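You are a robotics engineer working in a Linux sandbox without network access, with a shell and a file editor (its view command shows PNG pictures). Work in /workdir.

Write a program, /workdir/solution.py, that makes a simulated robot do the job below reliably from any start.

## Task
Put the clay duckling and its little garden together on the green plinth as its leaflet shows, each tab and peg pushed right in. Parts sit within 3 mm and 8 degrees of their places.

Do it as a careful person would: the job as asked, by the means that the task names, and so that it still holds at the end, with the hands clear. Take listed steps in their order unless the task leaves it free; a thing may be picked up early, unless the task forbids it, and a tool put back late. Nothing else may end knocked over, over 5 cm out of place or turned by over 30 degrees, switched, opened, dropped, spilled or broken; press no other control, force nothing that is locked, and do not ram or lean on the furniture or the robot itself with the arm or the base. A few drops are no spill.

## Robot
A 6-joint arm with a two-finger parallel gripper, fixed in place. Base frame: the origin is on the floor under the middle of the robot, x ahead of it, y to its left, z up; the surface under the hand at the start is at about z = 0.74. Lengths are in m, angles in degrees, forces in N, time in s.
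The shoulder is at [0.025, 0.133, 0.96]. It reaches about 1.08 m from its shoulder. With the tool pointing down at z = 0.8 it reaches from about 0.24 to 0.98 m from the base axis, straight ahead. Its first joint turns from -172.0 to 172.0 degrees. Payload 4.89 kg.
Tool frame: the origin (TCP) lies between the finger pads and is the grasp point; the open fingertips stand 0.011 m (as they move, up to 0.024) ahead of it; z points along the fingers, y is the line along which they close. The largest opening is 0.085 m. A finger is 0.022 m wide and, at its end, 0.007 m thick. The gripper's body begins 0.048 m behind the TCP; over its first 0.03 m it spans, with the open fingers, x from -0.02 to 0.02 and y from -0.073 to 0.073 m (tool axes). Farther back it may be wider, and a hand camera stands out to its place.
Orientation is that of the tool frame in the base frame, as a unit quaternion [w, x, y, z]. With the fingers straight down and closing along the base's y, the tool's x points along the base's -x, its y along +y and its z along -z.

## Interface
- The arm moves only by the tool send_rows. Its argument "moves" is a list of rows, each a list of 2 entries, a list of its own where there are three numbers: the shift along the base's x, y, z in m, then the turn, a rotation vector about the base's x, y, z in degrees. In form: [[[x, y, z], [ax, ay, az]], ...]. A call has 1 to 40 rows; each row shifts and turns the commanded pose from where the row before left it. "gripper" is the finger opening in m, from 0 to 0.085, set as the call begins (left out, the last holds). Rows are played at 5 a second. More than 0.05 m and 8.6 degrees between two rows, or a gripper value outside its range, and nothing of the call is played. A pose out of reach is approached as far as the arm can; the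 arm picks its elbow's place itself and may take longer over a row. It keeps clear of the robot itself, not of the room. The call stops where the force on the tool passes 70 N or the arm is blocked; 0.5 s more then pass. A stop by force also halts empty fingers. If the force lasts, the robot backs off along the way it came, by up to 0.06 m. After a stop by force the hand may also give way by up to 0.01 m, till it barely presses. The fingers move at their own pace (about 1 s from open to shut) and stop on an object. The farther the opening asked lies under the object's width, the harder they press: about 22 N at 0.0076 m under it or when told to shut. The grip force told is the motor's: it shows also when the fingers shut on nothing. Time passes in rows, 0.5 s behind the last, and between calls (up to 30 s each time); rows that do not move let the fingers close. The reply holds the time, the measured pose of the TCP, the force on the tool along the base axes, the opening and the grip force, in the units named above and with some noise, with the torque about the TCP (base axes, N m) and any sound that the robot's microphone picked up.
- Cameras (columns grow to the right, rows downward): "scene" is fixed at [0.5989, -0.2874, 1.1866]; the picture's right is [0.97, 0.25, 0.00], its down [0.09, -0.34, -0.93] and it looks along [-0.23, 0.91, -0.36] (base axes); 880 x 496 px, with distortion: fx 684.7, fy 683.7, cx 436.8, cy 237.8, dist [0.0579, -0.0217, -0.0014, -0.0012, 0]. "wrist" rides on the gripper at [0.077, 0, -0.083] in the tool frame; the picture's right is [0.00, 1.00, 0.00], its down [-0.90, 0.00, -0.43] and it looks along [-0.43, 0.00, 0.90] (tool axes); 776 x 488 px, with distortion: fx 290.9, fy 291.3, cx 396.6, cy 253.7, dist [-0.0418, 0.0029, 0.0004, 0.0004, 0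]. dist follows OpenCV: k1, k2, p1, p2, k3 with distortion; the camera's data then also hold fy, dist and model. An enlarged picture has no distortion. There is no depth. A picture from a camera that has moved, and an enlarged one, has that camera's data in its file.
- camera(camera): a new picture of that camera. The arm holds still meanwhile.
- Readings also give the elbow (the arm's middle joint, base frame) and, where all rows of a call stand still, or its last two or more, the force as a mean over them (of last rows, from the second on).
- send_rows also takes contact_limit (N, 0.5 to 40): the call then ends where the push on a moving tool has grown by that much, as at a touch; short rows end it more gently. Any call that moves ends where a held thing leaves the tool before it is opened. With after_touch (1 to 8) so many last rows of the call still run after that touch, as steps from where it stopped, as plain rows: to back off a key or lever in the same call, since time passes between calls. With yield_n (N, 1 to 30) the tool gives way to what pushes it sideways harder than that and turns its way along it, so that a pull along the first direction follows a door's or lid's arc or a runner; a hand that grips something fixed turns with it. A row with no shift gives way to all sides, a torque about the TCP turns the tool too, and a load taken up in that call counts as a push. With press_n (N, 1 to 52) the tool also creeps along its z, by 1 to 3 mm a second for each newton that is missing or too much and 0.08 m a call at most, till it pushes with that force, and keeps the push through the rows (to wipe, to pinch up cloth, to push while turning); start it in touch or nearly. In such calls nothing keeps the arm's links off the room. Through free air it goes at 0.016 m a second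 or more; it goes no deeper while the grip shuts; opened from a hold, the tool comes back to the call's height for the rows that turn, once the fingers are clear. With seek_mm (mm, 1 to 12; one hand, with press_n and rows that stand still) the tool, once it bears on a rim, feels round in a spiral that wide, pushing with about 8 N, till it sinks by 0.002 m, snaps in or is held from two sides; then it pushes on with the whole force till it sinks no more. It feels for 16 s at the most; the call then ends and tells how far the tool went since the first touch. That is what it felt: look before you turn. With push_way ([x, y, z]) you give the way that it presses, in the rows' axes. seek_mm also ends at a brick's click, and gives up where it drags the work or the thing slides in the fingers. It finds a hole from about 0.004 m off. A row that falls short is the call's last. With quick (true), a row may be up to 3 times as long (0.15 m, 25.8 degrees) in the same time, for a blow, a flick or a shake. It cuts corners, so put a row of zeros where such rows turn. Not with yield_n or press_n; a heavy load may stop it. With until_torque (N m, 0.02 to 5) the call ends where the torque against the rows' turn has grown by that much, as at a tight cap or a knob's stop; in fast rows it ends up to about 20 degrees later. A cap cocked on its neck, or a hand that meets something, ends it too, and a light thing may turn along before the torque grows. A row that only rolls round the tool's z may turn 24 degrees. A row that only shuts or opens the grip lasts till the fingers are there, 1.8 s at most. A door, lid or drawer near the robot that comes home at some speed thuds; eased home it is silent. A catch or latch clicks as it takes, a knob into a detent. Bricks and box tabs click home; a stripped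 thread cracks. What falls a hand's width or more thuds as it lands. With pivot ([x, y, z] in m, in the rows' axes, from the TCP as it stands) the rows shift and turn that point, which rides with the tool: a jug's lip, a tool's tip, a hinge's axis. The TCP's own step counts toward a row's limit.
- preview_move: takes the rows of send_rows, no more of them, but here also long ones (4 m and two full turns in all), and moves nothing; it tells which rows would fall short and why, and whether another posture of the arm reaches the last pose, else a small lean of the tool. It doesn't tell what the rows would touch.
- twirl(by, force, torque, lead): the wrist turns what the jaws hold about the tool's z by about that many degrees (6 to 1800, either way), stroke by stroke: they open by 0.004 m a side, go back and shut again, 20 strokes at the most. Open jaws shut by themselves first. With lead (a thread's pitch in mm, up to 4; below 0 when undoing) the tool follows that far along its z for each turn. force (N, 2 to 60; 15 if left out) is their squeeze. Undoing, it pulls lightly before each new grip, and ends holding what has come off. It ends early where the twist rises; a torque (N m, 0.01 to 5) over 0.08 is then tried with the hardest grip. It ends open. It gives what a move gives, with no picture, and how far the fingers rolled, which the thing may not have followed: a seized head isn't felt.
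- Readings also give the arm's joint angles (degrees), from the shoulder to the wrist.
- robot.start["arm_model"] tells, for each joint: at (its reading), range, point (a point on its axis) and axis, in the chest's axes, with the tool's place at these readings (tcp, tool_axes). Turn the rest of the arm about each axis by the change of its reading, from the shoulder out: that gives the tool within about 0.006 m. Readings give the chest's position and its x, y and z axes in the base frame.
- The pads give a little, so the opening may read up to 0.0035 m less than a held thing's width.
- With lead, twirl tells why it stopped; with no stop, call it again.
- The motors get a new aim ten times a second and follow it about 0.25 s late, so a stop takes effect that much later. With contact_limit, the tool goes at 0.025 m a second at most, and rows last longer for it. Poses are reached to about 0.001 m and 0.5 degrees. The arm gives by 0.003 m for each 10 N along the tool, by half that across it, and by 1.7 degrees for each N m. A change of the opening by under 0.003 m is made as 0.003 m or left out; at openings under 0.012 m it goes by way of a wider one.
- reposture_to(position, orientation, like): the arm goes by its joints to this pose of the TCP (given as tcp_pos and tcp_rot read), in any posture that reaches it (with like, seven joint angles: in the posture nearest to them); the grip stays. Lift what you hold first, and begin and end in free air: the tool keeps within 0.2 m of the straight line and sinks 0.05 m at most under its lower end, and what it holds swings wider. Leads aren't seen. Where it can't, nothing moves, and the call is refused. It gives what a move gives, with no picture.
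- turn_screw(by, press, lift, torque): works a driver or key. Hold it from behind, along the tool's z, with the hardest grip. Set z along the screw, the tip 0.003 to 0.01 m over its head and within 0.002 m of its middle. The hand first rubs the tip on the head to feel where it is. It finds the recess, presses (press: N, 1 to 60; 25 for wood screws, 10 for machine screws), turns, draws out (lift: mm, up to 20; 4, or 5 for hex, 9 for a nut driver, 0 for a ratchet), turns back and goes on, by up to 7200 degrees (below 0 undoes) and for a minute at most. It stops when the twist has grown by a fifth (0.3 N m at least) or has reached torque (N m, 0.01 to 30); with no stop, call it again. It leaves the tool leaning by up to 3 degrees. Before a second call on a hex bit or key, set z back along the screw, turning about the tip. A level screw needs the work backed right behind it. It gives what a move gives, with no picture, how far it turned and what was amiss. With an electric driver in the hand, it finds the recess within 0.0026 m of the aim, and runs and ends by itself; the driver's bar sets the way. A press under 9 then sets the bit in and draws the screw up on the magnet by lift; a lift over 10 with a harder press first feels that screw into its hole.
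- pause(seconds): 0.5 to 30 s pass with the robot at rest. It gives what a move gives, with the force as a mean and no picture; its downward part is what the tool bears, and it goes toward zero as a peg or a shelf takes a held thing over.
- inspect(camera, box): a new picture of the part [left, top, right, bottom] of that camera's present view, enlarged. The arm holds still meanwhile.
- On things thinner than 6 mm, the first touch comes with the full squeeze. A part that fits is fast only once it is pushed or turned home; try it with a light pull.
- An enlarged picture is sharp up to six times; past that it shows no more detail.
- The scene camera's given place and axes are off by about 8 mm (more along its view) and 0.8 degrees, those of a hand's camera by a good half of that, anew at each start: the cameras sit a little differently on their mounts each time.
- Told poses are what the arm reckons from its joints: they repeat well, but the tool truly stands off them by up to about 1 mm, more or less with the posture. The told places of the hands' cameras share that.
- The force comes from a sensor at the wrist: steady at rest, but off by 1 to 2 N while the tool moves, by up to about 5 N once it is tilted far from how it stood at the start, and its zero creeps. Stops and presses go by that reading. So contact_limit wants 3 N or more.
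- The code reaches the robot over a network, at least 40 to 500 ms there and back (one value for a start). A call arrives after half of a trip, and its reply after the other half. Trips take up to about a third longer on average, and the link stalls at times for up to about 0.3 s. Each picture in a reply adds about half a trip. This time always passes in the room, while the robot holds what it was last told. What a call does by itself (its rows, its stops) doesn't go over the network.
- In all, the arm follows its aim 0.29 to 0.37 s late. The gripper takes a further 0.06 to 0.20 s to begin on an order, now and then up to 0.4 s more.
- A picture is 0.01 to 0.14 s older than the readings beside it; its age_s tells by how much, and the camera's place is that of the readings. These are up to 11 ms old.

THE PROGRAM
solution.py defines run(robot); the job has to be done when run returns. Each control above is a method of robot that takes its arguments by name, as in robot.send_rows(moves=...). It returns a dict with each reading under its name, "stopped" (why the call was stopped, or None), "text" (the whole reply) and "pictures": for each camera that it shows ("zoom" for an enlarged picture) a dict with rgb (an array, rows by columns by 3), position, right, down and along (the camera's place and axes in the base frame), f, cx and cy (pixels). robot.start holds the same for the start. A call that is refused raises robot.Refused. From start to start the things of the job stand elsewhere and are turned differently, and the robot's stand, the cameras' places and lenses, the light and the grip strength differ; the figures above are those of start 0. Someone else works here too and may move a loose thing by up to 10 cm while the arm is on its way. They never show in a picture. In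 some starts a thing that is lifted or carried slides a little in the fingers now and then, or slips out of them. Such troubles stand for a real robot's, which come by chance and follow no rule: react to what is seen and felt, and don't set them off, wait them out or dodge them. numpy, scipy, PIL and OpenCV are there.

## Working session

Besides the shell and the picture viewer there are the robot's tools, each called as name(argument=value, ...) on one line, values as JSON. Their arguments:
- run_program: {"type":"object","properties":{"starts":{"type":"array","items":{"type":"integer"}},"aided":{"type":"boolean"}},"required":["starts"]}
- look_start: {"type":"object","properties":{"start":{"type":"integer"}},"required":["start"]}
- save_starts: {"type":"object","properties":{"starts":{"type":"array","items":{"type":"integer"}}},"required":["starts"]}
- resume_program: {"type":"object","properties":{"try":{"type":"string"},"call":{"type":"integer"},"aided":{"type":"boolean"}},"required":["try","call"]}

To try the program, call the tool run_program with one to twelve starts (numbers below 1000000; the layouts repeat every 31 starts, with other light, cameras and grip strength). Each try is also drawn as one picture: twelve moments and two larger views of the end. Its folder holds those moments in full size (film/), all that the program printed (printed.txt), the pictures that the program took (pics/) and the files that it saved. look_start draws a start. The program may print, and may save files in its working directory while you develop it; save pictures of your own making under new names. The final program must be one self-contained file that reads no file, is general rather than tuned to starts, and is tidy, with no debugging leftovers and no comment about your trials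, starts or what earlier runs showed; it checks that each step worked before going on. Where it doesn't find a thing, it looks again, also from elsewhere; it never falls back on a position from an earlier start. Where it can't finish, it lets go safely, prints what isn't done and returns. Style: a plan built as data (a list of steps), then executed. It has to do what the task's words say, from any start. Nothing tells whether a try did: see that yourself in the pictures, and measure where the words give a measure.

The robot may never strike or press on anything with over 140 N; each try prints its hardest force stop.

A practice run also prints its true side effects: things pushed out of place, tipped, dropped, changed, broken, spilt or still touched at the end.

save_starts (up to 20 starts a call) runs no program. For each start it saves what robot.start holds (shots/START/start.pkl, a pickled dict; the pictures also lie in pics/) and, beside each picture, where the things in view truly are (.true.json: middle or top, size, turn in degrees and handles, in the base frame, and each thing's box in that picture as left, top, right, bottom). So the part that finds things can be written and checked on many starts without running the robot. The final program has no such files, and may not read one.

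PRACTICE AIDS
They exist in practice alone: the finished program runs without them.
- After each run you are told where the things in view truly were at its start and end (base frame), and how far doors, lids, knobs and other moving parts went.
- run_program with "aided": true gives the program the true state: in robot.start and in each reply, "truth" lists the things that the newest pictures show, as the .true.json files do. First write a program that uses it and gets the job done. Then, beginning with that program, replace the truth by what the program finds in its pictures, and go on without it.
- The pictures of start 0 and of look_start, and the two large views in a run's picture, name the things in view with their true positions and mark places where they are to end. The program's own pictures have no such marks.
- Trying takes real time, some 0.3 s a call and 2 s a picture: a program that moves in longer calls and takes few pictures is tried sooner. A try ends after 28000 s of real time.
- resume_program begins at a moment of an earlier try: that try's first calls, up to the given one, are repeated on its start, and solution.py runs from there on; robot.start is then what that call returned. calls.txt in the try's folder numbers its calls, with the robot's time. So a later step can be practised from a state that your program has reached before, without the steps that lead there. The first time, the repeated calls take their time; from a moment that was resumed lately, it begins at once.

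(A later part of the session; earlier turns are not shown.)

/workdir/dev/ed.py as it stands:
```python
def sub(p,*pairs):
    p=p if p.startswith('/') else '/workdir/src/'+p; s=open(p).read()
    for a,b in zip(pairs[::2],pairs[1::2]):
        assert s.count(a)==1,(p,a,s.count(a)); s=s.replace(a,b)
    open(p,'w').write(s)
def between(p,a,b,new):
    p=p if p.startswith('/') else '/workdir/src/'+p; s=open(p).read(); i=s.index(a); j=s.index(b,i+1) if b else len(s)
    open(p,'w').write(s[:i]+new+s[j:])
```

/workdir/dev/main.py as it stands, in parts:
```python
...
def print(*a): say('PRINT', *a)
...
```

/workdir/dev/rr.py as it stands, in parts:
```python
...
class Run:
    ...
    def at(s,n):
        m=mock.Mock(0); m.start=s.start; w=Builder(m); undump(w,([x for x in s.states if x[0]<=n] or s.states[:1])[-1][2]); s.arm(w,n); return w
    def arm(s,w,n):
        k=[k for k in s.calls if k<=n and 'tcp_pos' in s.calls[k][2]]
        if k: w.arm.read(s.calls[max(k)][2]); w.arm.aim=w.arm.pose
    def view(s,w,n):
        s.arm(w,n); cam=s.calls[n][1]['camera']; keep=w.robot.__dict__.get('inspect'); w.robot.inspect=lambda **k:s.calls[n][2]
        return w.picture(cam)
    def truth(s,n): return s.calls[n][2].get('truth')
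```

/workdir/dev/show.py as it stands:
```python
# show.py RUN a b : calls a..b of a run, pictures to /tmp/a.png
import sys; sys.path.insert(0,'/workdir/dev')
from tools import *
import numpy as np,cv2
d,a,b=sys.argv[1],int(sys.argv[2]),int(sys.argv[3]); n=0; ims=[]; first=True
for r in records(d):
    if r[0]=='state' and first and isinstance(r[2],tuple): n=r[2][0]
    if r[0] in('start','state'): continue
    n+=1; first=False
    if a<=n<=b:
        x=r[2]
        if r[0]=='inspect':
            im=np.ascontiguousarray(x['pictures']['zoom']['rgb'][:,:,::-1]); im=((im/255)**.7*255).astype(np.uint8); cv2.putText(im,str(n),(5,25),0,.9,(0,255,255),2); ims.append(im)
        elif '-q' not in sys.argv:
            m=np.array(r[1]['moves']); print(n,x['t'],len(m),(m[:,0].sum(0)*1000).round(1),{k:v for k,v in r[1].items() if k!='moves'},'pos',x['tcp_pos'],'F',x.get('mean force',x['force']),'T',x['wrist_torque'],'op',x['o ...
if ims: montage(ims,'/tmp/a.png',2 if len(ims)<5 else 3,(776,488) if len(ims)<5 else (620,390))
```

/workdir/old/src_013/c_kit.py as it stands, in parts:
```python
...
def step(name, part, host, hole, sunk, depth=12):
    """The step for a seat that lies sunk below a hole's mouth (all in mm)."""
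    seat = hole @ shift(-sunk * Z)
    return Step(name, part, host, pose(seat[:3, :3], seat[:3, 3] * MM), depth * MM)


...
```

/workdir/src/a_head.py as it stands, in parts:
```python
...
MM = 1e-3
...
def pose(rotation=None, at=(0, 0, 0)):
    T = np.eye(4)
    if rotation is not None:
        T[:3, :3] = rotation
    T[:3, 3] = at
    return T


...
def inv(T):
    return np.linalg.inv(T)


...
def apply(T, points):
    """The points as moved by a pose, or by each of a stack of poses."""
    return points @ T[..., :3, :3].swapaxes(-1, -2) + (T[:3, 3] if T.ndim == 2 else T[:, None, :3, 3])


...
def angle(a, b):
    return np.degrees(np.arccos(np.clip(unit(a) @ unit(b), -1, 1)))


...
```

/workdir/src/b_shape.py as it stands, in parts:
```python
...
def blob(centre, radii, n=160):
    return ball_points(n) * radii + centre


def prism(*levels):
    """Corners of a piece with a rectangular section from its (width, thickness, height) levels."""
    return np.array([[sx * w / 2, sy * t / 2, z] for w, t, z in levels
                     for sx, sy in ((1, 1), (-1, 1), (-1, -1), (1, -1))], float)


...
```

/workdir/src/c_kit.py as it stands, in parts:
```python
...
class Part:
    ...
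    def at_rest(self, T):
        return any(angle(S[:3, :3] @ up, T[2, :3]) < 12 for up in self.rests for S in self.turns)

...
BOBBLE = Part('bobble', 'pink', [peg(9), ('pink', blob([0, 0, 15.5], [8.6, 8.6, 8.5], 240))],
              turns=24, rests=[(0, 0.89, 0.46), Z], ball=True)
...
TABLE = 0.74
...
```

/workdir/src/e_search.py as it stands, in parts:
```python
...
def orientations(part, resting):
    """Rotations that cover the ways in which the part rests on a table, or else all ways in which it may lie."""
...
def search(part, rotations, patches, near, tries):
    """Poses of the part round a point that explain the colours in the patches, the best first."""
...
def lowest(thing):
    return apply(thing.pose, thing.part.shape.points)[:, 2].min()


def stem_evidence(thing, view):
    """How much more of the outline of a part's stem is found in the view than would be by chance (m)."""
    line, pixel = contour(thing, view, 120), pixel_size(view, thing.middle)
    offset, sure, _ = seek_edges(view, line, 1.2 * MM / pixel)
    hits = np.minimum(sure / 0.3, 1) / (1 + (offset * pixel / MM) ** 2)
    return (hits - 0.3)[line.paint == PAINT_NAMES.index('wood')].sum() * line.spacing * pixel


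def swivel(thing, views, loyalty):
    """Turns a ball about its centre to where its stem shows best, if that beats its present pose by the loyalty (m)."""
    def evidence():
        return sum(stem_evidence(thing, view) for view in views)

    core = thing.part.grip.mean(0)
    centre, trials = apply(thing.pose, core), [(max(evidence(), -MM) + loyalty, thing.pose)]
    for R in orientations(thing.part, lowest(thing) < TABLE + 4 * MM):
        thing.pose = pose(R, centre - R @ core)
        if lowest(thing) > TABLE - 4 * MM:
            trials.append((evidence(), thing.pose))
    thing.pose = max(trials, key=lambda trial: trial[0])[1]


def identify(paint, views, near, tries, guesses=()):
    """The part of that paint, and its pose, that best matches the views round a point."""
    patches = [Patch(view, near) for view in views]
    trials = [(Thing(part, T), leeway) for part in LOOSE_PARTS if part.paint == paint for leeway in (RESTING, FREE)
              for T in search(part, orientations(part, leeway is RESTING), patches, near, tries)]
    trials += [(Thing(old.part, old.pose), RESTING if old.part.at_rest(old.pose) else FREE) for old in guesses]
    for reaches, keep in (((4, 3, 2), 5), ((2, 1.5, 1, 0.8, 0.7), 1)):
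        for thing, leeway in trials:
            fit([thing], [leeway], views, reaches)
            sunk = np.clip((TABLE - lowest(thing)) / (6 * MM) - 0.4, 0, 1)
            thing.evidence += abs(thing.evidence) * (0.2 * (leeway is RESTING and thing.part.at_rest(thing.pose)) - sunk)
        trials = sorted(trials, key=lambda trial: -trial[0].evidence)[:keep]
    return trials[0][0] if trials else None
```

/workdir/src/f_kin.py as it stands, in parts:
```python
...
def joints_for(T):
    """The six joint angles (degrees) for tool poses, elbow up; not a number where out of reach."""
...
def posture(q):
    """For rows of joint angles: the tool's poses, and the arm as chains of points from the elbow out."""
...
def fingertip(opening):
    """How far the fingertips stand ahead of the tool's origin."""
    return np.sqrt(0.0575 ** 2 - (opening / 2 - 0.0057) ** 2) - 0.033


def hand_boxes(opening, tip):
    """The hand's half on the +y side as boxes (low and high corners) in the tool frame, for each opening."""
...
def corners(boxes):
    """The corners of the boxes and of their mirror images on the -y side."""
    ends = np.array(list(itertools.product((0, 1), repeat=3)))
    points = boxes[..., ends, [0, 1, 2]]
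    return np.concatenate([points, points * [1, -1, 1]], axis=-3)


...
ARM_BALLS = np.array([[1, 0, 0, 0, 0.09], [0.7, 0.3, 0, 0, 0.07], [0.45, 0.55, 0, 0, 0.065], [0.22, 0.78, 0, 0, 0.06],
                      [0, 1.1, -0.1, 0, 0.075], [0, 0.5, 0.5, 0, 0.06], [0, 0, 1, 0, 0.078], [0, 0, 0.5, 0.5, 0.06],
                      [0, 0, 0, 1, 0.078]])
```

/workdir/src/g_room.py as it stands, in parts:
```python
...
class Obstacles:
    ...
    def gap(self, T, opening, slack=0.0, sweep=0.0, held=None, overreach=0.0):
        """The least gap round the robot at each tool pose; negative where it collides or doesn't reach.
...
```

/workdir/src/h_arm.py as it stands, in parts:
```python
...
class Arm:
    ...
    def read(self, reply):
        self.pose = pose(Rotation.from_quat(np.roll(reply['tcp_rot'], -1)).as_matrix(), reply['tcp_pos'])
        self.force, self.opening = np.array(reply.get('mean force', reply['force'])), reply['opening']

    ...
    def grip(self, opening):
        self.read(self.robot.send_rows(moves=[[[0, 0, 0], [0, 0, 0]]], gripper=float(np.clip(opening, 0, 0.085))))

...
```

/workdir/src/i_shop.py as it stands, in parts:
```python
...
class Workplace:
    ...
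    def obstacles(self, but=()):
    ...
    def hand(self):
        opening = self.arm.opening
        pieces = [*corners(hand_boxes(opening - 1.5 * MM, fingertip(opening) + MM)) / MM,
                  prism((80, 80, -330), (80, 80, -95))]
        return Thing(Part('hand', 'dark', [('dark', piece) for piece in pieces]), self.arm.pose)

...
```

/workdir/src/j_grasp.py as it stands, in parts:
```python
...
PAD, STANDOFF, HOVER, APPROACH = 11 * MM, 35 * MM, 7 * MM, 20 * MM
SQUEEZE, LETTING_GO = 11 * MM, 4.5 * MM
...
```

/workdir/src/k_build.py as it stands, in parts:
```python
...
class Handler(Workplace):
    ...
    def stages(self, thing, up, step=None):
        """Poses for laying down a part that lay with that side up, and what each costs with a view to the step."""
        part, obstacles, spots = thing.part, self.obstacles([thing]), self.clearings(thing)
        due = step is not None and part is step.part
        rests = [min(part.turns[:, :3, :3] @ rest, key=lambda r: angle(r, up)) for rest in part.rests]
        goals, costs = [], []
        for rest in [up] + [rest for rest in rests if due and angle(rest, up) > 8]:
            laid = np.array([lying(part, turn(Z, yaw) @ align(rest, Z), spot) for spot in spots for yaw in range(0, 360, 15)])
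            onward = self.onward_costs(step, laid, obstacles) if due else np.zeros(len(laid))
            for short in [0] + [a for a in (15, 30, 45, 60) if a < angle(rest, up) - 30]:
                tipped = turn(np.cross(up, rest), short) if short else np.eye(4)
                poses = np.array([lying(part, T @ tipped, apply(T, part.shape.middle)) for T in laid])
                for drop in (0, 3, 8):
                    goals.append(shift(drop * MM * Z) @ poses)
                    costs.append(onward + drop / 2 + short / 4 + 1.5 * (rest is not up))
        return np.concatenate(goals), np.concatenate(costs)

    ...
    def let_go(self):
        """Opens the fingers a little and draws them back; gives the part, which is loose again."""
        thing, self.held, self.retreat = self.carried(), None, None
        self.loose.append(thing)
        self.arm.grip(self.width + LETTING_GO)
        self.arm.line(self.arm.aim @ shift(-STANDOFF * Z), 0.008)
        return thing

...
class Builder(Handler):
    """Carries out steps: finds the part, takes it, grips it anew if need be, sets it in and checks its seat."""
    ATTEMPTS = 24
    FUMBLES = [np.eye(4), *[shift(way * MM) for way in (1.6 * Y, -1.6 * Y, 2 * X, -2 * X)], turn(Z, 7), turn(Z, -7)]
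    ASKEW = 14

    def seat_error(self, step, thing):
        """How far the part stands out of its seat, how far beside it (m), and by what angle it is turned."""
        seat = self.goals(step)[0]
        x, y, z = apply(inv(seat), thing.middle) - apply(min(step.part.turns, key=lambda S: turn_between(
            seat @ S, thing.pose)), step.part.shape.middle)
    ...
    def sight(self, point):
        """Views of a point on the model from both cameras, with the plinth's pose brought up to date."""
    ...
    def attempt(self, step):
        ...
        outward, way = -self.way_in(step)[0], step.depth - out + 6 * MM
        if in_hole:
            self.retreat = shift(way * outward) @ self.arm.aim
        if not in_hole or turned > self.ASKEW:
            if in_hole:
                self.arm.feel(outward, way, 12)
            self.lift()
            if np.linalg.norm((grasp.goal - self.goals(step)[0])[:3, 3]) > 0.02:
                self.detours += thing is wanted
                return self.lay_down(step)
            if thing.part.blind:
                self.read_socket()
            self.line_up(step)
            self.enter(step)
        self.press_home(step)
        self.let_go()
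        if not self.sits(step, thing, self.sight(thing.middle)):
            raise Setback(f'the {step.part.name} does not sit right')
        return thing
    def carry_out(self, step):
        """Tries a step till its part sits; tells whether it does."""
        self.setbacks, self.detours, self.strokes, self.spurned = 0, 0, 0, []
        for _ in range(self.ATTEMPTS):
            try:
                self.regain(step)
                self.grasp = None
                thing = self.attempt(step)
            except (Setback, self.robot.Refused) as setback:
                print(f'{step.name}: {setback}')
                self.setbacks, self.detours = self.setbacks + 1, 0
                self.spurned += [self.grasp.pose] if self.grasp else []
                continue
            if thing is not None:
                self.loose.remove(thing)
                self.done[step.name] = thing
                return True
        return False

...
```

View /tmp/a.png

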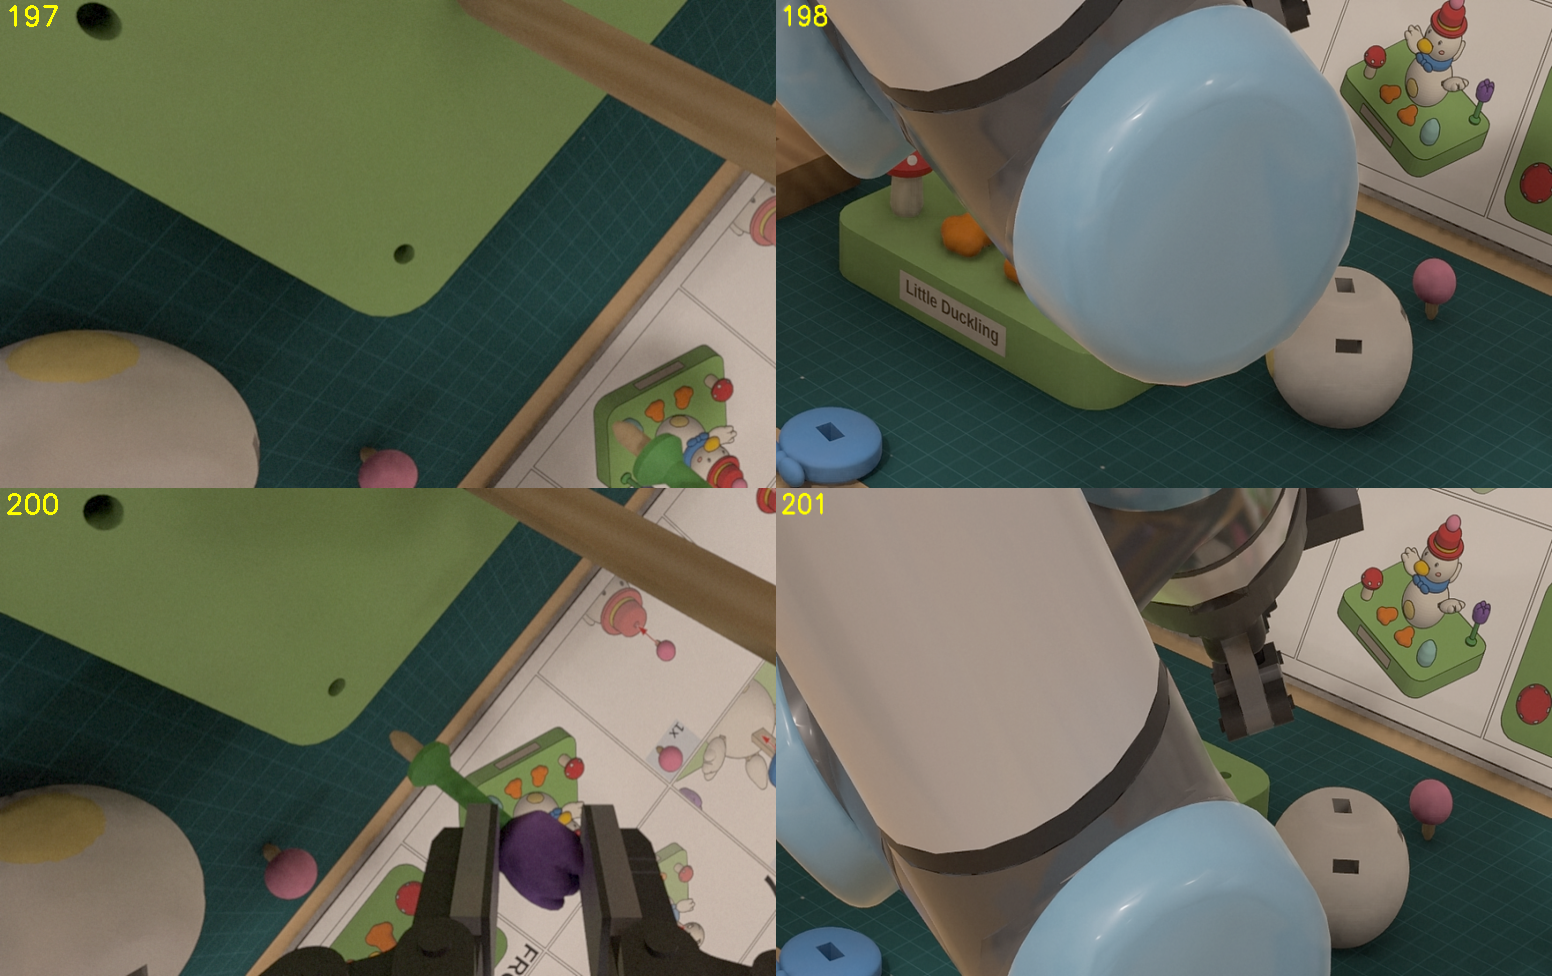

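```bash
cd /workdir && awk '/attempt bobble/{f=1} f' runs/018_start9/log.txt | grep -E "bobble" | cut -c1-200 | grep -vE "attempt|grasp_for|survey" | sed 's/ | hat.*err/ err/' | head -40; python3 dev/show.py 018_start9 945 955 -q
```

```text
#840 t1964 find (6.1s) bobble s0.80 t62.7 y146.3 [e[-3.5 -4.6  1.2] t0 y-150.0]
#847 t1987 see_hold (0.3s) True bobble s0.69 t63.2 y145.9 [e[-4.  -3.5  1.8] t0 y-150.0] d[ 0.03 -0.21  0.04] r[0.66 0.5  0.35]
#853 t1996 see_hold (0.3s) True bobble s0.38 t1.7 y-119.7 [e[ 1.1 -2.2 -1.4] t63 y-76.0] d[-0.53  0.45 -0.3 ] r[ 0.89  1.71 -0.81]
#853 t1996 compare (1.8s) bobble s0.41 t68.1 y-25.6 [e[-2.5 -3.3  1. ] t63 y-76.0] err 31.5 4.8 68.0
PRINT bobble: the bobble cannot be set in as it is held
#855 t2000 see_hold (0.2s) True bobble s0.67 t67.8 y-24.7 [e[-3.2 -2.9  1.4] t63 y-76.0] d[-0.65 -0.03  0.37] r[-0.73  0.41 -0.37]
#867 t2050 lay_down (22.8s) bobble s0.67 t0.2 y45.0 [e[ -9.9 -19.6   2. ] t121 y-68.0]
#875 t2070 find (3.4s) bobble s0.59 t62.9 y173.6 [e[ 0.4 -3.8 -2.2] t121 y-68.0]
#882 t2090 see_hold (0.2s) True bobble s0.48 t61.6 y178.9 [e[ 0.2 -0.7 -2.4] t121 y-55.0] d[1.16 0.77 1.59] r[ -2.14  -1.53 -13.91]
#888 t2100 see_hold (0.3s) True bobble s0.45 t2.5 y77.3 [e[-0.3 -3.5 -1.6] t69 y-129.0] d[-0.79 -1.   -0.43] r[-2.73  0.27 -1.11]
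#888 t2100 compare (2.0s) bobble s0.45 t77.7 y24.8 [e[-2.2 -0.7  1.2] t69 y-129.0] err 32.8 2.9 77.8
PRINT bobble: the bobble cannot be set in as it is held
#890 t2104 see_hold (0.2s) True bobble s0.71 t78.3 y22.9 [e[-2.1 -0.8  1.3] t69 y-129.0] d[-0.4   0.38 -0.13] r[-0.67  0.31  2.32]
#905 t2164 lay_down (35.0s) bobble s0.71 t62.7 y-149.8 [e[-1.1  2.1  5.8] t61 y133.0]
#913 t2179 find (3.3s) bobble s0.62 t62.8 y-164.4 [e[-1.9 -0.7  0.2] t61 y133.0]
#924 t2213 see_hold (0.3s) True bobble s0.68 t61.5 y-166.6 [e[-2.  -1.4 -0.8] t61 y134.0] d[-0.73 -0.81  0.9 ] r[-0.29  1.29  2.31]
#930 t2221 see_hold (0.3s) True bobble s0.67 t1.6 y-118.8 [e[-1.3 -1.  -0.4] t0 y166.0] d[ 1.39 -0.08  0.73] r[ 0.24  1.62 -0.34]
#930 t2221 compare (1.8s) bobble s0.65 t2.2 y-119.0 [e[-1.2 -1.1 -0.3] t0 y166.0] err 30.9 1.1 2.2
#933 t2226 see_hold (0.4s) True bobble s0.57 t0.7 y-118.6 [e[-1.2 -0.3 -0.1] t2 y166.0] d[0.09 0.07 0.57] r[ 0.35  0.76 -0.02]
#933 t2226 compare (1.8s) bobble s0.56 t1.0 y-118.5 [e[-1.2 -0.3 -0.2] t2 y166.0] err 12.0 0.7 1.0
#947 t2248 compare (1.8s) bobble s0.79 t125.6 y-87.1 [e[-3.7 -2.1  5.8] t1 y168.0] err 4.0 2.2 125.6
#955 t2272 compare (4.0s) bobble s0.84 t0.8 y-118.9 [e[-1.4 -0.9  1. ] t1 y168.0] err -1.9 0.6 0.8
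#963 t2294 compare (4.2s) bobble s0.81 t0.5 y-119.5 [e[-1.6 -0.9  1. ] t1 y168.0] err -1.7 0.5 0.6
```

View /tmp/a.png

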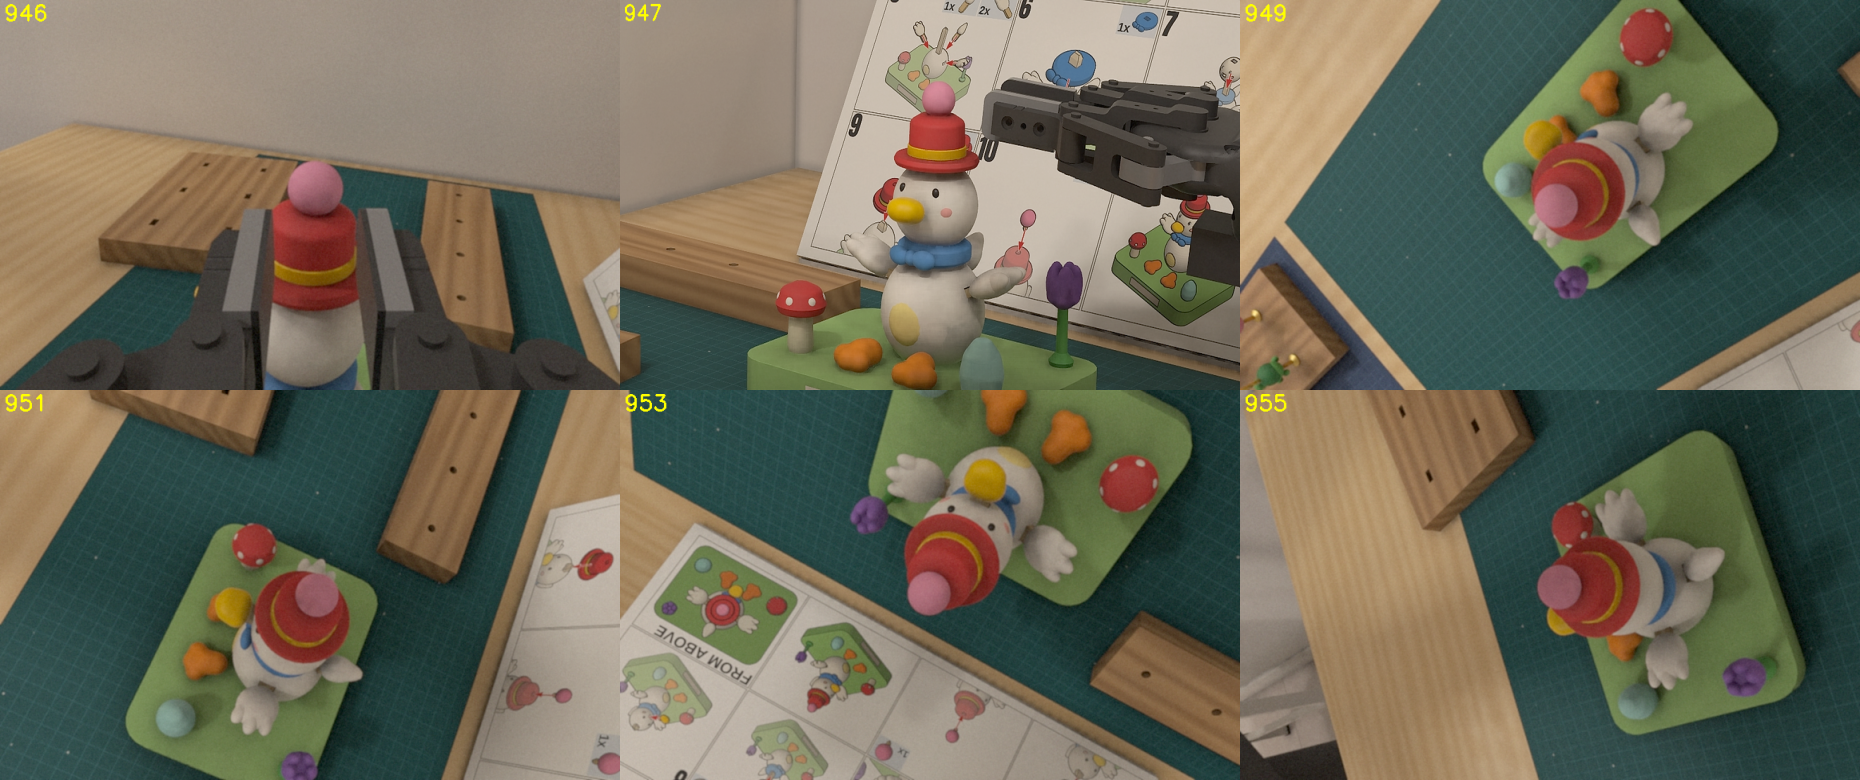

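```bash
cd /workdir && cat dev/takes.py; python3 dev/takes.py '01[78]_start*' wing 2>&1 | cut -c1-200 | head -130
```

```text
# takes.py RUNS-glob part : every grasp of that part with its outcome
import sys,re,glob
for d in sorted(glob.glob('/workdir/runs/'+sys.argv[1])):
    L=open(d+'/log.txt').read().split('== attempt')
    for a in L:
        f=re.search(r'#(\d+) t\d+ find \S+ (\w+) s(\S+) t(\S+) y\S+( r\S+)?',a); gs=re.findall(r'grasp_for \S+ (\w+) (cost.*)',a)
        if not f or not gs or not re.search(sys.argv[2],gs[-1][0]): continue
        p=re.search(r'PRINT [^:]*: (.*)',a); sh=re.findall(r'see_hold \S+ (\w+) .* r\[(.*?)\]',a)
        rot=[round(sum(float(x)**2 for x in s[1].split())**.5) for s in sh]
        print(d[-11:].split('/')[-1],f[1],gs[-1][0],'t'+f[4],f[5] or '',re.sub(r' +',' ',gs[-1][1]).replace('goal ',''),rot,'**'+p[1][-28:] if p else '')
017_start1 480 wing t83.0  r18 cost 16.4 w10.0 lean 4>25 z0.756 t102 y[-0.92 0.38 0. ] [8] 
017_start1 504 wing t83.5  r-14 cost 13.3 w21.9 lean 23>12 z0.791 t59 y[0.97 0.24 0.01] [2, 3, 0] 
017_start1 548 wing t83.3  r17 cost 18.7 w43.2 lean 30>50 z0.761 t102 y[ 0.46 -0.03 -0.89] [] **the fingers missed the wing
017_start1 563 wing t82.8  r-14 cost 17.5 w42.2 lean 30>7 z0.756 t102 y[0.54 0.02 0.84] [] **the fingers missed the wing
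017_start1 580 wing t83.3  r17 cost 22.0 w44.0 lean 23>42 z0.761 t102 y[-0.37 -0. 0.93] [] **the fingers missed the wing
017_start1 595 wing t81.7  r-12 cost 8.6 w22.4 lean 38>18 z0.790 t61 y[-0.99 -0.13 -0. ] [4, 4, 1] 
017_start10 548 wing t83.2  r17 cost 17.0 w22.3 lean 2>21 z0.756 t102 y[ 0.97 -0.26 0. ] [1] 
017_start10 577 wing t83.3  r17 cost 20.6 w21.6 lean 23>15 z0.791 t60 y[-0.95 0.3 -0.02] [1, 0, 0] 
017_start10 623 wing t83.2  r17 cost 17.2 w22.3 lean 3>21 z0.756 t102 y[ 0.97 -0.26 0. ] [1] 
017_start10 653 wing t101.9  r6 cost 5.3 w22.5 lean 60>19 z0.791 t60 y[ 1. -0.09 0.02] [1, 2, 0] 
017_start12 382 wing t83.4  r16 cost 15.0 w21.8 lean 23>13 z0.791 t61 y[-0.97 0.26 0. ] [1, 0, 0] 
017_start12 425 wing t103.5  r4 cost 12.6 w44.7 lean 0>0 z0.754 t104 y[-0.17 0.24 0.95] [] **the fingers missed the wing
017_start12 436 wing t102.9  r4 cost 15.6 w45.0 lean 0>0 z0.753 t103 y[-0.1 0.23 0.97] [] **the fingers missed the wing
017_start12 447 wing t85.3  r-15 cost 21.1 w44.6 lean 8>8 z0.745 t85 y[-0.27 -0.15 0.95] [] **the fingers missed the wing
017_start12 464 wing t85.6  r-15 cost 22.5 w43.0 lean 0>0 z0.745 t86 y[-0.4 -0.18 0.9 ] [] **the fingers missed the wing
017_start12 475 wing t84.8  r-15 cost 23.8 w40.3 lean 0>0 z0.744 t85 y[-0.57 -0.23 0.79] [] **the fingers missed the wing
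017_start12 486 wing t80.5  r3 cost 7.2 w22.5 lean 0>0 z0.742 t81 y[ 1. -0.05 -0.06] [0] 
017_start12 506 wing t80.6  r6 cost 3.8 w22.4 lean 15>8 z0.791 t59 y[ 0.99 -0.11 0.06] [1, 3, 1] 
017_start13 550 wing t101.5  r6 cost 8.4 w22.5 lean 30>12 z0.790 t60 y[-0.99 0.1 -0.04] [1, 1, 0] 
017_start13 592 wing t83.0  r17 cost 18.6 w22.3 lean 8>28 z0.756 t102 y[-0.97 0.26 0. ] [0] 
017_start13 617 wing t83.1  r18 cost 21.3 w22.3 lean 3>21 z0.756 t102 y[ 0.97 -0.26 0. ] [] **the fingers missed the wing
017_start13 633 wing t85.0  r-16 cost 15.3 w21.8 lean 23>13 z0.790 t60 y[ 0.97 0.26 -0. ] [] **the fingers missed the wing
017_start13 646 wing t84.8  r-16 cost 17.7 w21.6 lean 60>39 z0.790 t60 y[0.96 0.26 0.13] [0] **ng has turned in the fingers
017_start13 669 wing t82.7  r-14 cost 13.0 w22.6 lean 16>15 z0.790 t60 y[1. 0. 0.] [0, 5, 5] **nnot be set in as it is held
017_start13 703 wing t82.9  r18 cost 21.1 w43.7 lean 0>23 z0.761 t102 y[ 0.41 -0.01 -0.91] [1, 1] 
017_start13 734 wing t97.2  r-11 cost 14.3 w22.1 lean 60>23 z0.790 t60 y[ 0.98 0.19 -0.09] [2, 2, 0] 
017_start14 387 wing t101.8  r6 cost 9.5 w22.5 lean 0>0 z0.756 t102 y[-0.99 0.09 -0.06] [1] 
017_start14 420 wing t101.5  r6 cost 4.8 w22.5 lean 60>18 z0.791 t59 y[ 0.99 -0.1 0.02] [1, 3, 1] 
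017_start14 462 wing t83.3  r18 cost 24.2 w46.0 lean 45>60 z0.761 t102 y[ 0.06 0.1 -0.99] [1] 
017_start14 490 wing t83.0  r18 cost 20.5 w10.0 lean 5>25 z0.756 t102 y[-0.92 0.38 0. ] [8] 
017_start14 513 wing t101.9  r6 cost 5.1 w22.5 lean 60>19 z0.790 t61 y[ 0.99 -0.1 0.03] [1, 11, 1] 
017_start2 389 wing t97.1  r-11 cost 14.4 w45.8 lean 7>8 z0.750 t97 y[ 0.1 -0.1 -0.99] [1] 
017_start2 419 wing t97.0  r-11 cost 9.3 w22.4 lean 60>23 z0.790 t59 y[ 0.99 0.13 -0. ] [1, 0, 0] 
017_start2 460 wing t83.3  r17 cost 18.8 w43.4 lean 15>12 z0.761 t102 y[ 0.44 -0.03 -0.9 ] [] **the fingers missed the wing
017_start2 476 wing t83.3  r17 cost 21.2 w45.5 lean 7>18 z0.761 t102 y[ 0.21 0.06 -0.98] [1] 
017_start2 503 wing t82.5  r18 cost 21.6 w22.3 lean 3>22 z0.756 t102 y[ 0.97 -0.26 0. ] [1] 
017_start2 532 wing t83.2  r17 cost 25.6 w22.3 lean 2>21 z0.756 t102 y[ 0.97 -0.26 0. ] [0] 
017_start2 565 wing t82.9  r17 cost 21.7 w21.8 lean 23>13 z0.790 t61 y[ 0.97 -0.26 0. ] [] **the fingers missed the wing
017_start2 578 wing t84.5  r-15 cost 18.6 w22.3 lean 0>13 z0.753 t97 y[0.97 0.26 0. ] [] **he held thing left the tool)
017_start2 608 wing t83.1  r18 cost 19.7 w10.0 lean 5>25 z0.756 t102 y[ 0.92 -0.38 0. ] [0] **ng has turned in the fingers
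017_start2 636 wing t83.3  r18 cost 21.8 w43.2 lean 0>33 z0.753 t97 y[ 0.46 -0.04 -0.89] [0, 0] 
017_start2 665 wing t102.0  r6 cost 7.6 w22.5 lean 60>20 z0.790 t61 y[ 0.99 -0.1 -0.02] [0, 1, 1] 
017_start3 377 wing t102.1  r6 cost 7.9 w22.5 lean 38>7 z0.791 t60 y[ 0.99 -0.1 -0. ] [1, 4, 2] 
017_start3 418 wing t83.3  r18 cost 16.6 w10.0 lean 5>25 z0.756 t102 y[ 0.92 -0.38 0. ] [0] **ng has turned in the fingers
017_start3 447 wing t82.9  r-13 cost 9.8 w22.0 lean 52>33 z0.790 t60 y[0.97 0.22 0.09] [0, 1, 2, 0] 
017_start5 354 wing t101.6  r5 cost 7.2 w22.6 lean 30>13 z0.791 t59 y[1. 0. 0.] [1, 4, 1] 
017_start6 487 wing t83.0  r17 cost 16.2 w22.3 lean 3>21 z0.756 t102 y[ 0.97 -0.26 0. ] [1] 
017_start6 518 wing t82.8  r17 cost 20.2 w10.0 lean 5>25 z0.756 t102 y[ 0.92 -0.38 -0. ] [1] 
017_start6 544 wing t102.1  r5 cost 4.9 w22.5 lean 60>17 z0.791 t59 y[ 1. -0.08 0.04] [1, 15, 2] 
017_start6 586 wing t82.2  r17 cost 19.1 w22.2 lean 38>58 z0.756 t102 y[ 0.96 -0.29 -0.01] [1] **he held thing left the tool)
017_start6 614 wing t101.6  r5 cost 11.9 w22.6 lean 5>5 z0.756 t102 y[1. 0. 0.] [0] 
017_start6 642 wing t102.5  r6 cost 6.8 w22.5 lean 60>18 z0.790 t61 y[ 0.99 -0.1 0.04] [1, 0, 0] 
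017_start9 379 wing t101.8  r6 cost 6.1 w22.5 lean 38>7 z0.791 t59 y[-0.99 0.1 0.01] [1, 1, 1] 
017_start9 421 wing t83.0  r17 cost 16.7 w22.3 lean 2>21 z0.756 t102 y[-0.97 0.26 -0. ] [0] 
017_start9 451 wing t82.5  r18 cost 19.7 w21.5 lean 23>15 z0.790 t61 y[ 0.95 -0.3 -0.02] [] **the fingers missed the wing
017_start9 465 wing t84.6  r-15 cost 15.0 w21.8 lean 30>14 z0.790 t61 y[-0.97 -0.26 0. ] [] **the fingers missed the wing
017_start9 479 wing t83.8  r-15 cost 13.8 w22.6 lean 17>15 z0.790 t61 y[1. 0. 0.] [] **the fingers missed the wing
017_start9 491 wing t101.4  r-5 cost 7.4 w22.5 lean 60>20 z0.790 t61 y[ 1. 0.08 -0.03] [0, 1, 0] 
018_start0 410 wing t83.3  r18 cost 16.3 w10.0 lean 4>25 z0.756 t102 y[-0.92 0.38 -0. ] [1] 
018_start0 435 wing t102.1  r6 cost 5.3 w22.5 lean 60>17 z0.790 t59 y[ 1. -0.1 0.02] [1, 1, 0] 
018_start0 477 wing t83.4  r17 cost 15.9 w22.3 lean 2>21 z0.756 t102 y[ 0.97 -0.26 0. ] [1] 
018_start0 505 wing t82.6  r17 cost 20.3 w22.3 lean 3>22 z0.756 t102 y[ 0.97 -0.26 0. ] [2] 
018_start0 535 wing t82.6  r17 cost 24.2 w22.3 lean 2>22 z0.756 t102 y[ 0.97 -0.26 0. ] [1] 
018_start0 563 wing t82.6  r17 cost 27.6 w21.6 lean 22>15 z0.790 t61 y[ 0.95 -0.3 0. ] [] **the fingers missed the wing
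018_start0 576 wing t82.7  r17 cost 18.2 w22.3 lean 3>21 z0.756 t102 y[ 0.97 -0.26 -0. ] [2] 
018_start0 609 wing t82.6  r17 cost 20.8 w9.9 lean 0>23 z0.756 t102 y[-0.95 0.3 -0. ] [1] 
018_start0 634 wing t101.7  r6 cost 6.8 w22.5 lean 60>19 z0.790 t61 y[ 1. -0.1 0.03] [0, 1, 0] 
018_start11 370 wing t83.5  r17 cost 17.0 w22.3 lean 2>21 z0.756 t102 y[-0.97 0.26 0. ] [0] **he held thing left the tool)
018_start11 402 wing t102.5  r-6 cost 5.6 w22.5 lean 60>19 z0.791 t61 y[0.99 0.11 0.03] [1, 2, 1] 
018_start11 442 wing t101.7  r6 cost 10.1 w22.5 lean 0>0 z0.756 t102 y[ 0.99 -0.1 -0.01] [3] 
018_start11 475 wing t101.8  r6 cost 5.4 w22.5 lean 45>4 z0.792 t59 y[-0.99 0.09 -0.04] [] **he held thing left the tool)
018_start11 500 wing t101.6  r5 cost 9.1 w22.5 lean 37>6 z0.791 t59 y[-1. 0.09 -0.03] [0, 0, 0] 
018_start12 387 wing t83.3  r16 cost 12.2 w22.6 lean 18>15 z0.791 t61 y[-1. 0. 0.] [] **gs are from after the stop))
018_start12 413 wing t101.4  r5 cost 12.1 w22.4 lean 30>11 z0.791 t61 y[ 0.99 -0.06 0.11] [6, 5, 1] 
018_start12 460 wing t102.6  r4 cost 12.5 w44.8 lean 0>0 z0.753 t103 y[-0.18 0.23 0.96] [] **the fingers missed the wing
018_start12 471 wing t101.9  r-6 cost 15.7 w43.2 lean 0>0 z0.753 t102 y[-0.42 0.15 0.89] [] **the fingers missed the wing
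018_start12 482 wing t102.6  r5 cost 12.5 w22.4 lean 0>0 z0.756 t103 y[-0.99 0.1 0.07] [] **the fingers missed the wing
018_start12 493 wing t85.3  r-15 cost 20.6 w45.7 lean 0>0 z0.745 t85 y[-0.14 -0.12 0.98] [] **the fingers missed the wing
018_start12 504 wing t85.0  r-14 cost 18.5 w22.4 lean 0>0 z0.745 t85 y[ 0.97 0.25 -0.04] [1] 
018_start12 524 wing t102.3  r5 cost 6.8 w22.4 lean 52>9 z0.791 t59 y[ 0.99 -0.07 0.12] [6, 7, 7] 
018_start15 419 wing t82.0  r-11 cost 8.0 w22.1 lean 22>10 z0.791 t60 y[-0.98 -0.2 0. ] [1, 0, 0] 
018_start15 461 wing t101.4  r5 cost 7.2 w22.5 lean 38>4 z0.790 t61 y[-0.99 0.08 -0.08] [0, 0, 0] 
018_start35 420 wing t81.0  r-8 cost 15.3 w42.0 lean 15>15 z0.742 t81 y[-0.48 -0.2 0.85] [] **the fingers missed the wing
018_start35 437 wing t82.7  r18 cost 21.4 w42.9 lean 30>51 z0.761 t102 y[-0.48 0.04 0.88] [] **the fingers missed the wing
018_start35 453 wing t82.3  r-13 cost 20.8 w22.6 lean 13>21 z0.756 t102 y[-1. 0. 0.] [3] 
018_start35 482 wing t82.9  r18 cost 21.6 w10.0 lean 5>25 z0.756 t102 y[ 0.92 -0.38 0. ] [1] 
018_start35 505 wing t97.3  r-12 cost 9.7 w22.4 lean 60>22 z0.790 t59 y[ 0.99 0.13 -0. ] [1, 1, 1] 
018_start35 546 wing t83.6  r17 cost 18.3 w43.9 lean 22>14 z0.761 t102 y[ 0.37 -0.01 -0.93] [] **the fingers missed the wing
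018_start35 562 wing t83.3  r17 cost 20.3 w43.1 lean 53>21 z0.753 t97 y[-0.47 0.04 0.88] [] **the fingers missed the wing
018_start35 577 wing t83.3  r17 cost 20.9 w24.0 lean 45>25 z0.756 t102 y[ 0.94 -0.27 -0.23] [1] 
018_start35 603 wing t82.9  r18 cost 21.4 w22.3 lean 3>21 z0.756 t102 y[-0.97 0.26 0. ] [] **the fingers missed the wing
018_start35 619 wing t103.4  r5 cost 6.0 w22.5 lean 60>17 z0.790 t61 y[ 0.99 -0.08 0.07] [1, 4, 1] 
018_start36 354 wing t101.9  r5 cost 6.5 w22.5 lean 38>7 z0.791 t59 y[-1. 0.09 -0.01] [0, 0, 0] 
018_start36 411 wing t97.5  r-11 cost 19.8 w44.4 lean 60>60 z0.754 t97 y[0.28 0.18 0.94] [] 
018_start36 433 wing t102.2  r5 cost 13.5 w45.0 lean 23>23 z0.756 t102 y[-0.16 -0.19 -0.97] [] **the fingers missed the wing
018_start36 454 wing t101.6  r-5 cost 15.8 w42.9 lean 52>52 z0.756 t102 y[ 0.46 -0.14 -0.88] [] 
018_start36 484 wing t84.9  r-16 cost 17.2 w21.7 lean 22>14 z0.790 t61 y[-0.96 -0.27 0.01] [] **the fingers missed the wing
018_start36 498 wing t84.2  r-15 cost 13.6 w22.4 lean 31>9 z0.790 t61 y[-0.99 -0.13 0. ] [] **the fingers missed the wing
018_start36 512 wing t84.2  r-15 cost 18.9 w21.8 lean 45>26 z0.790 t61 y[-0.96 -0.26 -0.07] [2, 3, 1] 
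018_start38 438 wing t82.9  r18 cost 20.9 w22.2 lean 15>36 z0.756 t102 y[ 0.95 -0.3 -0.03] [1] 
018_start38 467 wing t82.7  r17 cost 21.9 w22.3 lean 3>21 z0.756 t102 y[ 0.97 -0.26 0. ] [3] 
018_start38 496 wing t83.2  r17 cost 25.7 w22.2 lean 0>22 z0.761 t102 y[ 0.95 -0.3 -0.01] [1] 
018_start38 525 wing t83.1  r17 cost 29.7 w22.3 lean 2>21 z0.756 t102 y[ 0.97 -0.26 0. ] [2] 
018_start38 555 wing t82.8  r18 cost 33.9 w22.3 lean 3>21 z0.756 t102 y[ 0.97 -0.26 -0. ] [2] 
018_start38 584 wing t83.2  r17 cost 31.8 w21.5 lean 30>15 z0.790 t59 y[-0.95 0.31 -0.05] [] **the fingers missed the wing
018_start38 598 wing t82.8  r18 cost 18.8 w43.7 lean 0>33 z0.753 t97 y[ 0.41 -0.01 -0.91] [1] 
018_start38 628 wing t96.9  r-11 cost 11.7 w22.1 lean 60>23 z0.790 t59 y[ 0.98 0.19 -0.06] [0, 2, 1] 
018_start38 670 wing t84.0  r18 cost 18.6 w22.1 lean 15>13 z0.756 t102 y[ 0.95 -0.31 0.01] [0] **ng has turned in the fingers
018_start38 698 wing t83.3  r17 cost 18.1 w43.2 lean 0>22 z0.761 t102 y[ 0.46 -0.03 -0.89] [12, 1] 
018_start38 728 wing t102.0  r6 cost 5.9 w22.5 lean 60>20 z0.789 t61 y[ 0.99 -0.11 -0.03] [0, 1, 1] 
018_start4 363 wing t81.0  r-8 cost 15.5 w42.1 lean 38>38 z0.745 t81 y[-0.47 -0.21 0.86] [] **the fingers missed the wing
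018_start4 378 wing t81.1  r-8 cost 8.6 w22.6 lean 17>7 z0.791 t59 y[-1. 0. 0.] [2, 0, 0] 
018_start4 418 wing t83.2  r17 cost 18.5 w43.9 lean 22>14 z0.761 t102 y[ 0.37 -0. -0.93] [] **the fingers missed the wing
018_start4 434 wing t83.5  r17 cost 20.6 w44.1 lean 52>21 z0.753 t97 y[-0.36 -0. 0.93] [] **the fingers missed the wing
018_start4 448 wing t83.2  r17 cost 20.1 w23.1 lean 45>26 z0.756 t102 y[ 0.95 -0.27 -0.15] [] **the fingers missed the wing
018_start4 463 wing t83.5  r17 cost 22.6 w40.6 lean 22>8 z0.756 t102 y[ 0.61 -0.09 -0.78] [] **the fingers missed the wing
018_start4 479 wing t83.5  r17 cost 21.2 w9.9 lean 45>28 z0.753 t102 y[ 0.97 -0.26 0. ] [11] 
018_start4 504 wing t101.9  r6 cost 5.4 w22.5 lean 60>20 z0.790 t61 y[ 0.99 -0.11 -0.02] [1, 2, 1] 
018_start5 376 wing t101.6  r5 cost 7.0 w22.6 lean 30>12 z0.791 t59 y[-1. 0. 0.] [1, 1, 0] 
018_start5 417 wing t97.3  r-11 cost 19.2 w44.4 lean 45>62 z0.756 t102 y[0.28 0.18 0.94] [] 
018_start5 444 wing t102.1  r5 cost 13.5 w45.0 lean 23>23 z0.756 t102 y[-0.17 -0.19 -0.97] [] **the fingers missed the wing
018_start5 461 wing t85.8  r-13 cost 10.0 w22.4 lean 53>28 z0.790 t61 y[ 0.99 0.13 -0. ] [1] **he held thing left the tool)
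018_start5 488 wing t83.1  r17 cost 22.1 w45.9 lean 23>20 z0.761 t102 y[ 0.12 0.09 -0.99] [] **the fingers missed the wing
018_start5 503 wing t83.2  r17 cost 24.6 w45.9 lean 60>28 z0.747 t84 y[-0.05 -0.11 0.99] [] 
018_start5 531 wing t83.5  r18 cost 17.8 w22.3 lean 3>21 z0.756 t102 y[ 0.97 -0.26 0. ] [1] 
018_start5 560 wing t83.4  r18 cost 21.2 w10.0 lean 4>25 z0.756 t102 y[ 0.92 -0.38 0. ] [1] 
018_start5 585 wing t101.9  r6 cost 7.0 w22.5 lean 38>5 z0.790 t61 y[-1. 0.09 -0.03] [1, 1, 0] 
018_start7 401 wing t82.8  r18 cost 33.1 w36.4 lean 45>45 z0.747 t83 y[ 0.69 -0.31 0.66] [] **the fingers missed the wing
018_start7 415 wing t83.0  r18 cost 17.1 w21.4 lean 45>23 z0.791 t59 y[ 0.95 -0.31 0.06] [2, 1, 2] 
018_start7 455 wing t83.1  r17 cost 16.6 w22.3 lean 23>9 z0.756 t102 y[-0.97 0.26 -0. ] [0] **ng has turned in the fingers
```

```bash
cd /workdir && cat > /tmp/p.py <<'E'
exec(open('/workdir/dev/ed.py').read())
between('e_search.py','def swivel(','def identify(','''def swivel(thing, views, loyalty):
    """Turns a ball about its centre to where its stem shows best, if that beats its present pose by the loyalty (m).

    Down on the table it has to touch the top, and its rests are the likelier ways to lie.
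    """
    def merit(T):
        thing.pose = T
        if down and abs(lowest(thing) - TABLE) > 3.5 * MM:
            return -np.inf
        return sum(stem_evidence(thing, view) for view in views) + 6 * MM * (down and part.at_rest(T))

    part, core = thing.part, thing.part.grip.mean(0)
    centre = apply(thing.pose, core)
    down = centre[2] < TABLE + 0.02
    poses = [thing.pose] + [pose(R, centre - R @ core) for resting in {down, False} for R in orientations(part, resting)]
    merits = [merit(T) for T in poses]
    merits[0] = max(merits[0], -MM if np.isfinite(merits[0]) else -1) + loyalty
    thing.pose = poses[np.argmax(merits)]


''')
sub('i_shop.py','''        opening = self.arm.opening
        pieces = [*corners(hand_boxes(opening - 1.5 * MM, fingertip(opening) + MM)) / MM,
                  prism((80, 80, -330), (80, 80, -95))]
''','''        """The hand and the arm behind it, as a thing that blocks the sight."""
        opening, chain = self.arm.opening, posture(np.nan_to_num(joints_for(self.arm.pose[None])))[1][0]
        links = zip(apply(inv(self.arm.pose), ARM_BALLS[:, :4] @ chain) / MM, ARM_BALLS[:, 4] / MM)
        pieces = [*corners(hand_boxes(opening - 1.5 * MM, fingertip(opening) + MM)) / MM,
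                  prism((80, 80, -330), (80, 80, -95)), *[blob(centre, radius, 30) for centre, radius in links]]
''')
sub('k_build.py','''            for short in [0]''','''            onward += 1.5 * (rest is not up) + 10 * (len(part.stems) > 0 and rest[2] > 0.95)
            for short in [0]''','''short / 4 + 1.5 * (rest is not up))''','''short / 4)''',
'''        """Poses for laying down a part that lay with that side up, and what each costs with a view to the step."""''',
'''        """Poses for laying down a part that lay with that side up, and what each costs with a view to the step.

        Stood on the tip of its stem, a part would topple and roll away.
        """''',
'''        self.arm.grip(self.width + LETTING_GO)
''','''        roomy = self.obstacles([thing]).gap(self.arm.pose[None], self.width, 2 * LETTING_GO, STANDOFF)[0] > MM
        self.arm.grip(self.width + LETTING_GO * (1 + roomy))
''',
'''                self.detours += thing is wanted
''','''                self.detours += thing is wanted
                self.spurned.append(grasp.pose)
''','ATTEMPTS = 24','ATTEMPTS = 30',
'''            except (Setback, self.robot.Refused) as setback:
                print(f'{step.name}''','''            except Exception as setback:
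                print(f'{step.name}''','''            except (Setback, self.robot.Refused) as setback:
                print(setback)''','''            except Exception as setback:
                print(setback)''')
E
cat dev/ed.py; python3 /tmp/p.py; cat > /tmp/b.py <<'E'
import sys,re,glob; sys.path.insert(0,'/workdir/dev')
from rr import *
for d in sys.argv[1:]:
    L=[l for l in open(f'/workdir/runs/{d}/log.txt') if re.search(r'find \S+ bobble',l)]
    if not L: continue
    R=Run(d)
    for l in L:
        n=int(l.split()[0][1:]); w=R.at(n); b=[t for t in w.loose if t.part is BOBBLE][0]
        ns=[k for k in range(n-7,n+1) if R.calls[k][0]=='inspect'][-4:]
        views=[R.view(w,k) for k in ns]
        tr=[x for x in R.truth(n) if 'bobble' in x['name']][0]
        t0=angle(b.pose[:3,2],Z); c=apply(b.pose,b.part.grip.mean(0)); t=time.time(); swivel(b,views,2*MM)
        print(d,n,len(ns),f"h{(c[2]-TABLE)*1000:.1f} was {t0:.0f} now {angle(b.pose[:3,2],Z):.0f} true {tr['tilt']} e",(b.middle-tr['centre'])*1000,f'{time.time()-t:.1f}s',flush=True)
    del R
E
python3 /tmp/b.py $(cd runs; ls -d 018_*) 017_start9 017_start12
```

```text
def sub(p,*pairs):
    p=p if p.startswith('/') else '/workdir/src/'+p; s=open(p).read()
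    for a,b in zip(pairs[::2],pairs[1::2]):
        assert s.count(a)==1,(p,a,s.count(a)); s=s.replace(a,b)
    open(p,'w').write(s)
def between(p,a,b,new):
    p=p if p.startswith('/') else '/workdir/src/'+p; s=open(p).read(); i=s.index(a); j=s.index(b,i+1) if b else len(s)
    open(p,'w').write(s[:i]+new+s[j:])
018_start0 846 4 h15.2 was 0 now 0 true 0 e [ 0.3   0.17 -0.33] 1.4s
018_start11 718 4 h15.9 was 0 now 0 true 0 e [-1.01  0.58  0.34] 1.2s
018_start12 734 4 h16.2 was 0 now 0 true 0 e [1.65 0.33 0.64] 1.1s
018_start15 678 4 h15.8 was 0 now 0 true 0 e [-0.39 -0.52  0.25] 1.0s
018_start35 845 4 h15.6 was 0 now 0 true 0 e [-0.44  1.47  0.08] 1.2s
018_start36 749 4 h16.0 was 0 now 0 true 0 e [ 1.27 -0.97  0.52] 1.2s
018_start38 986 4 h15.0 was 1 now 1 true 0 e [-0.98 -0.7  -0.52] 1.5s
018_start4 720 4 h15.7 was 1 now 1 true 0 e [-0.32  0.92  0.17] 1.2s
018_start5 852 4 h15.7 was 0 now 0 true 61 e [-25.1  105.82   5.16] 1.2s
018_start5 882 4 h9.0 was 61 now 61 true 61 e [-0.64 -0.51  0.3 ] 4.0s
018_start7 687 4 h16.1 was 1 now 1 true 0 e [ 0.56 -0.15  0.62] 1.1s
018_start8 748 4 h15.8 was 0 now 0 true 0 e [-0.53 -1.23  0.31] 1.3s
018_start9 840 4 h14.8 was 63 now 0 true 0 e [-1.79 -2.02 -0.72] 1.3s
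018_start9 875 4 h9.5 was 63 now 121 true 121 e [-1.95 -1.97  1.3 ] 4.2s
018_start9 913 4 h8.8 was 63 now 58 true 61 e [-2.1  -0.61 -0.06] 4.0s
017_start9 727 4 h15.5 was 63 now 0 true 0 e [-2.3  -1.5  -0.06] 1.1s
017_start9 760 4 h9.2 was 63 now 53 true 61 e [-2.26 -2.13  0.13] 4.0s
017_start12 716 4 h16.1 was 0 now 0 true 0 e [1.64 0.17 0.57] 1.0s
017_start12 738 4 h8.7 was 63 now 53 true 62 e [ 1.52  0.19 -0.4 ] 4.2s
017_start12 763 2 h8.3 was 63 now 54 true 62 e [ 1.05  0.27 -0.77] 2.1s
017_start12 796 2 h8.2 was 63 now 63 true 61 e [ 1.27  0.06 -0.38] 2.3s
```

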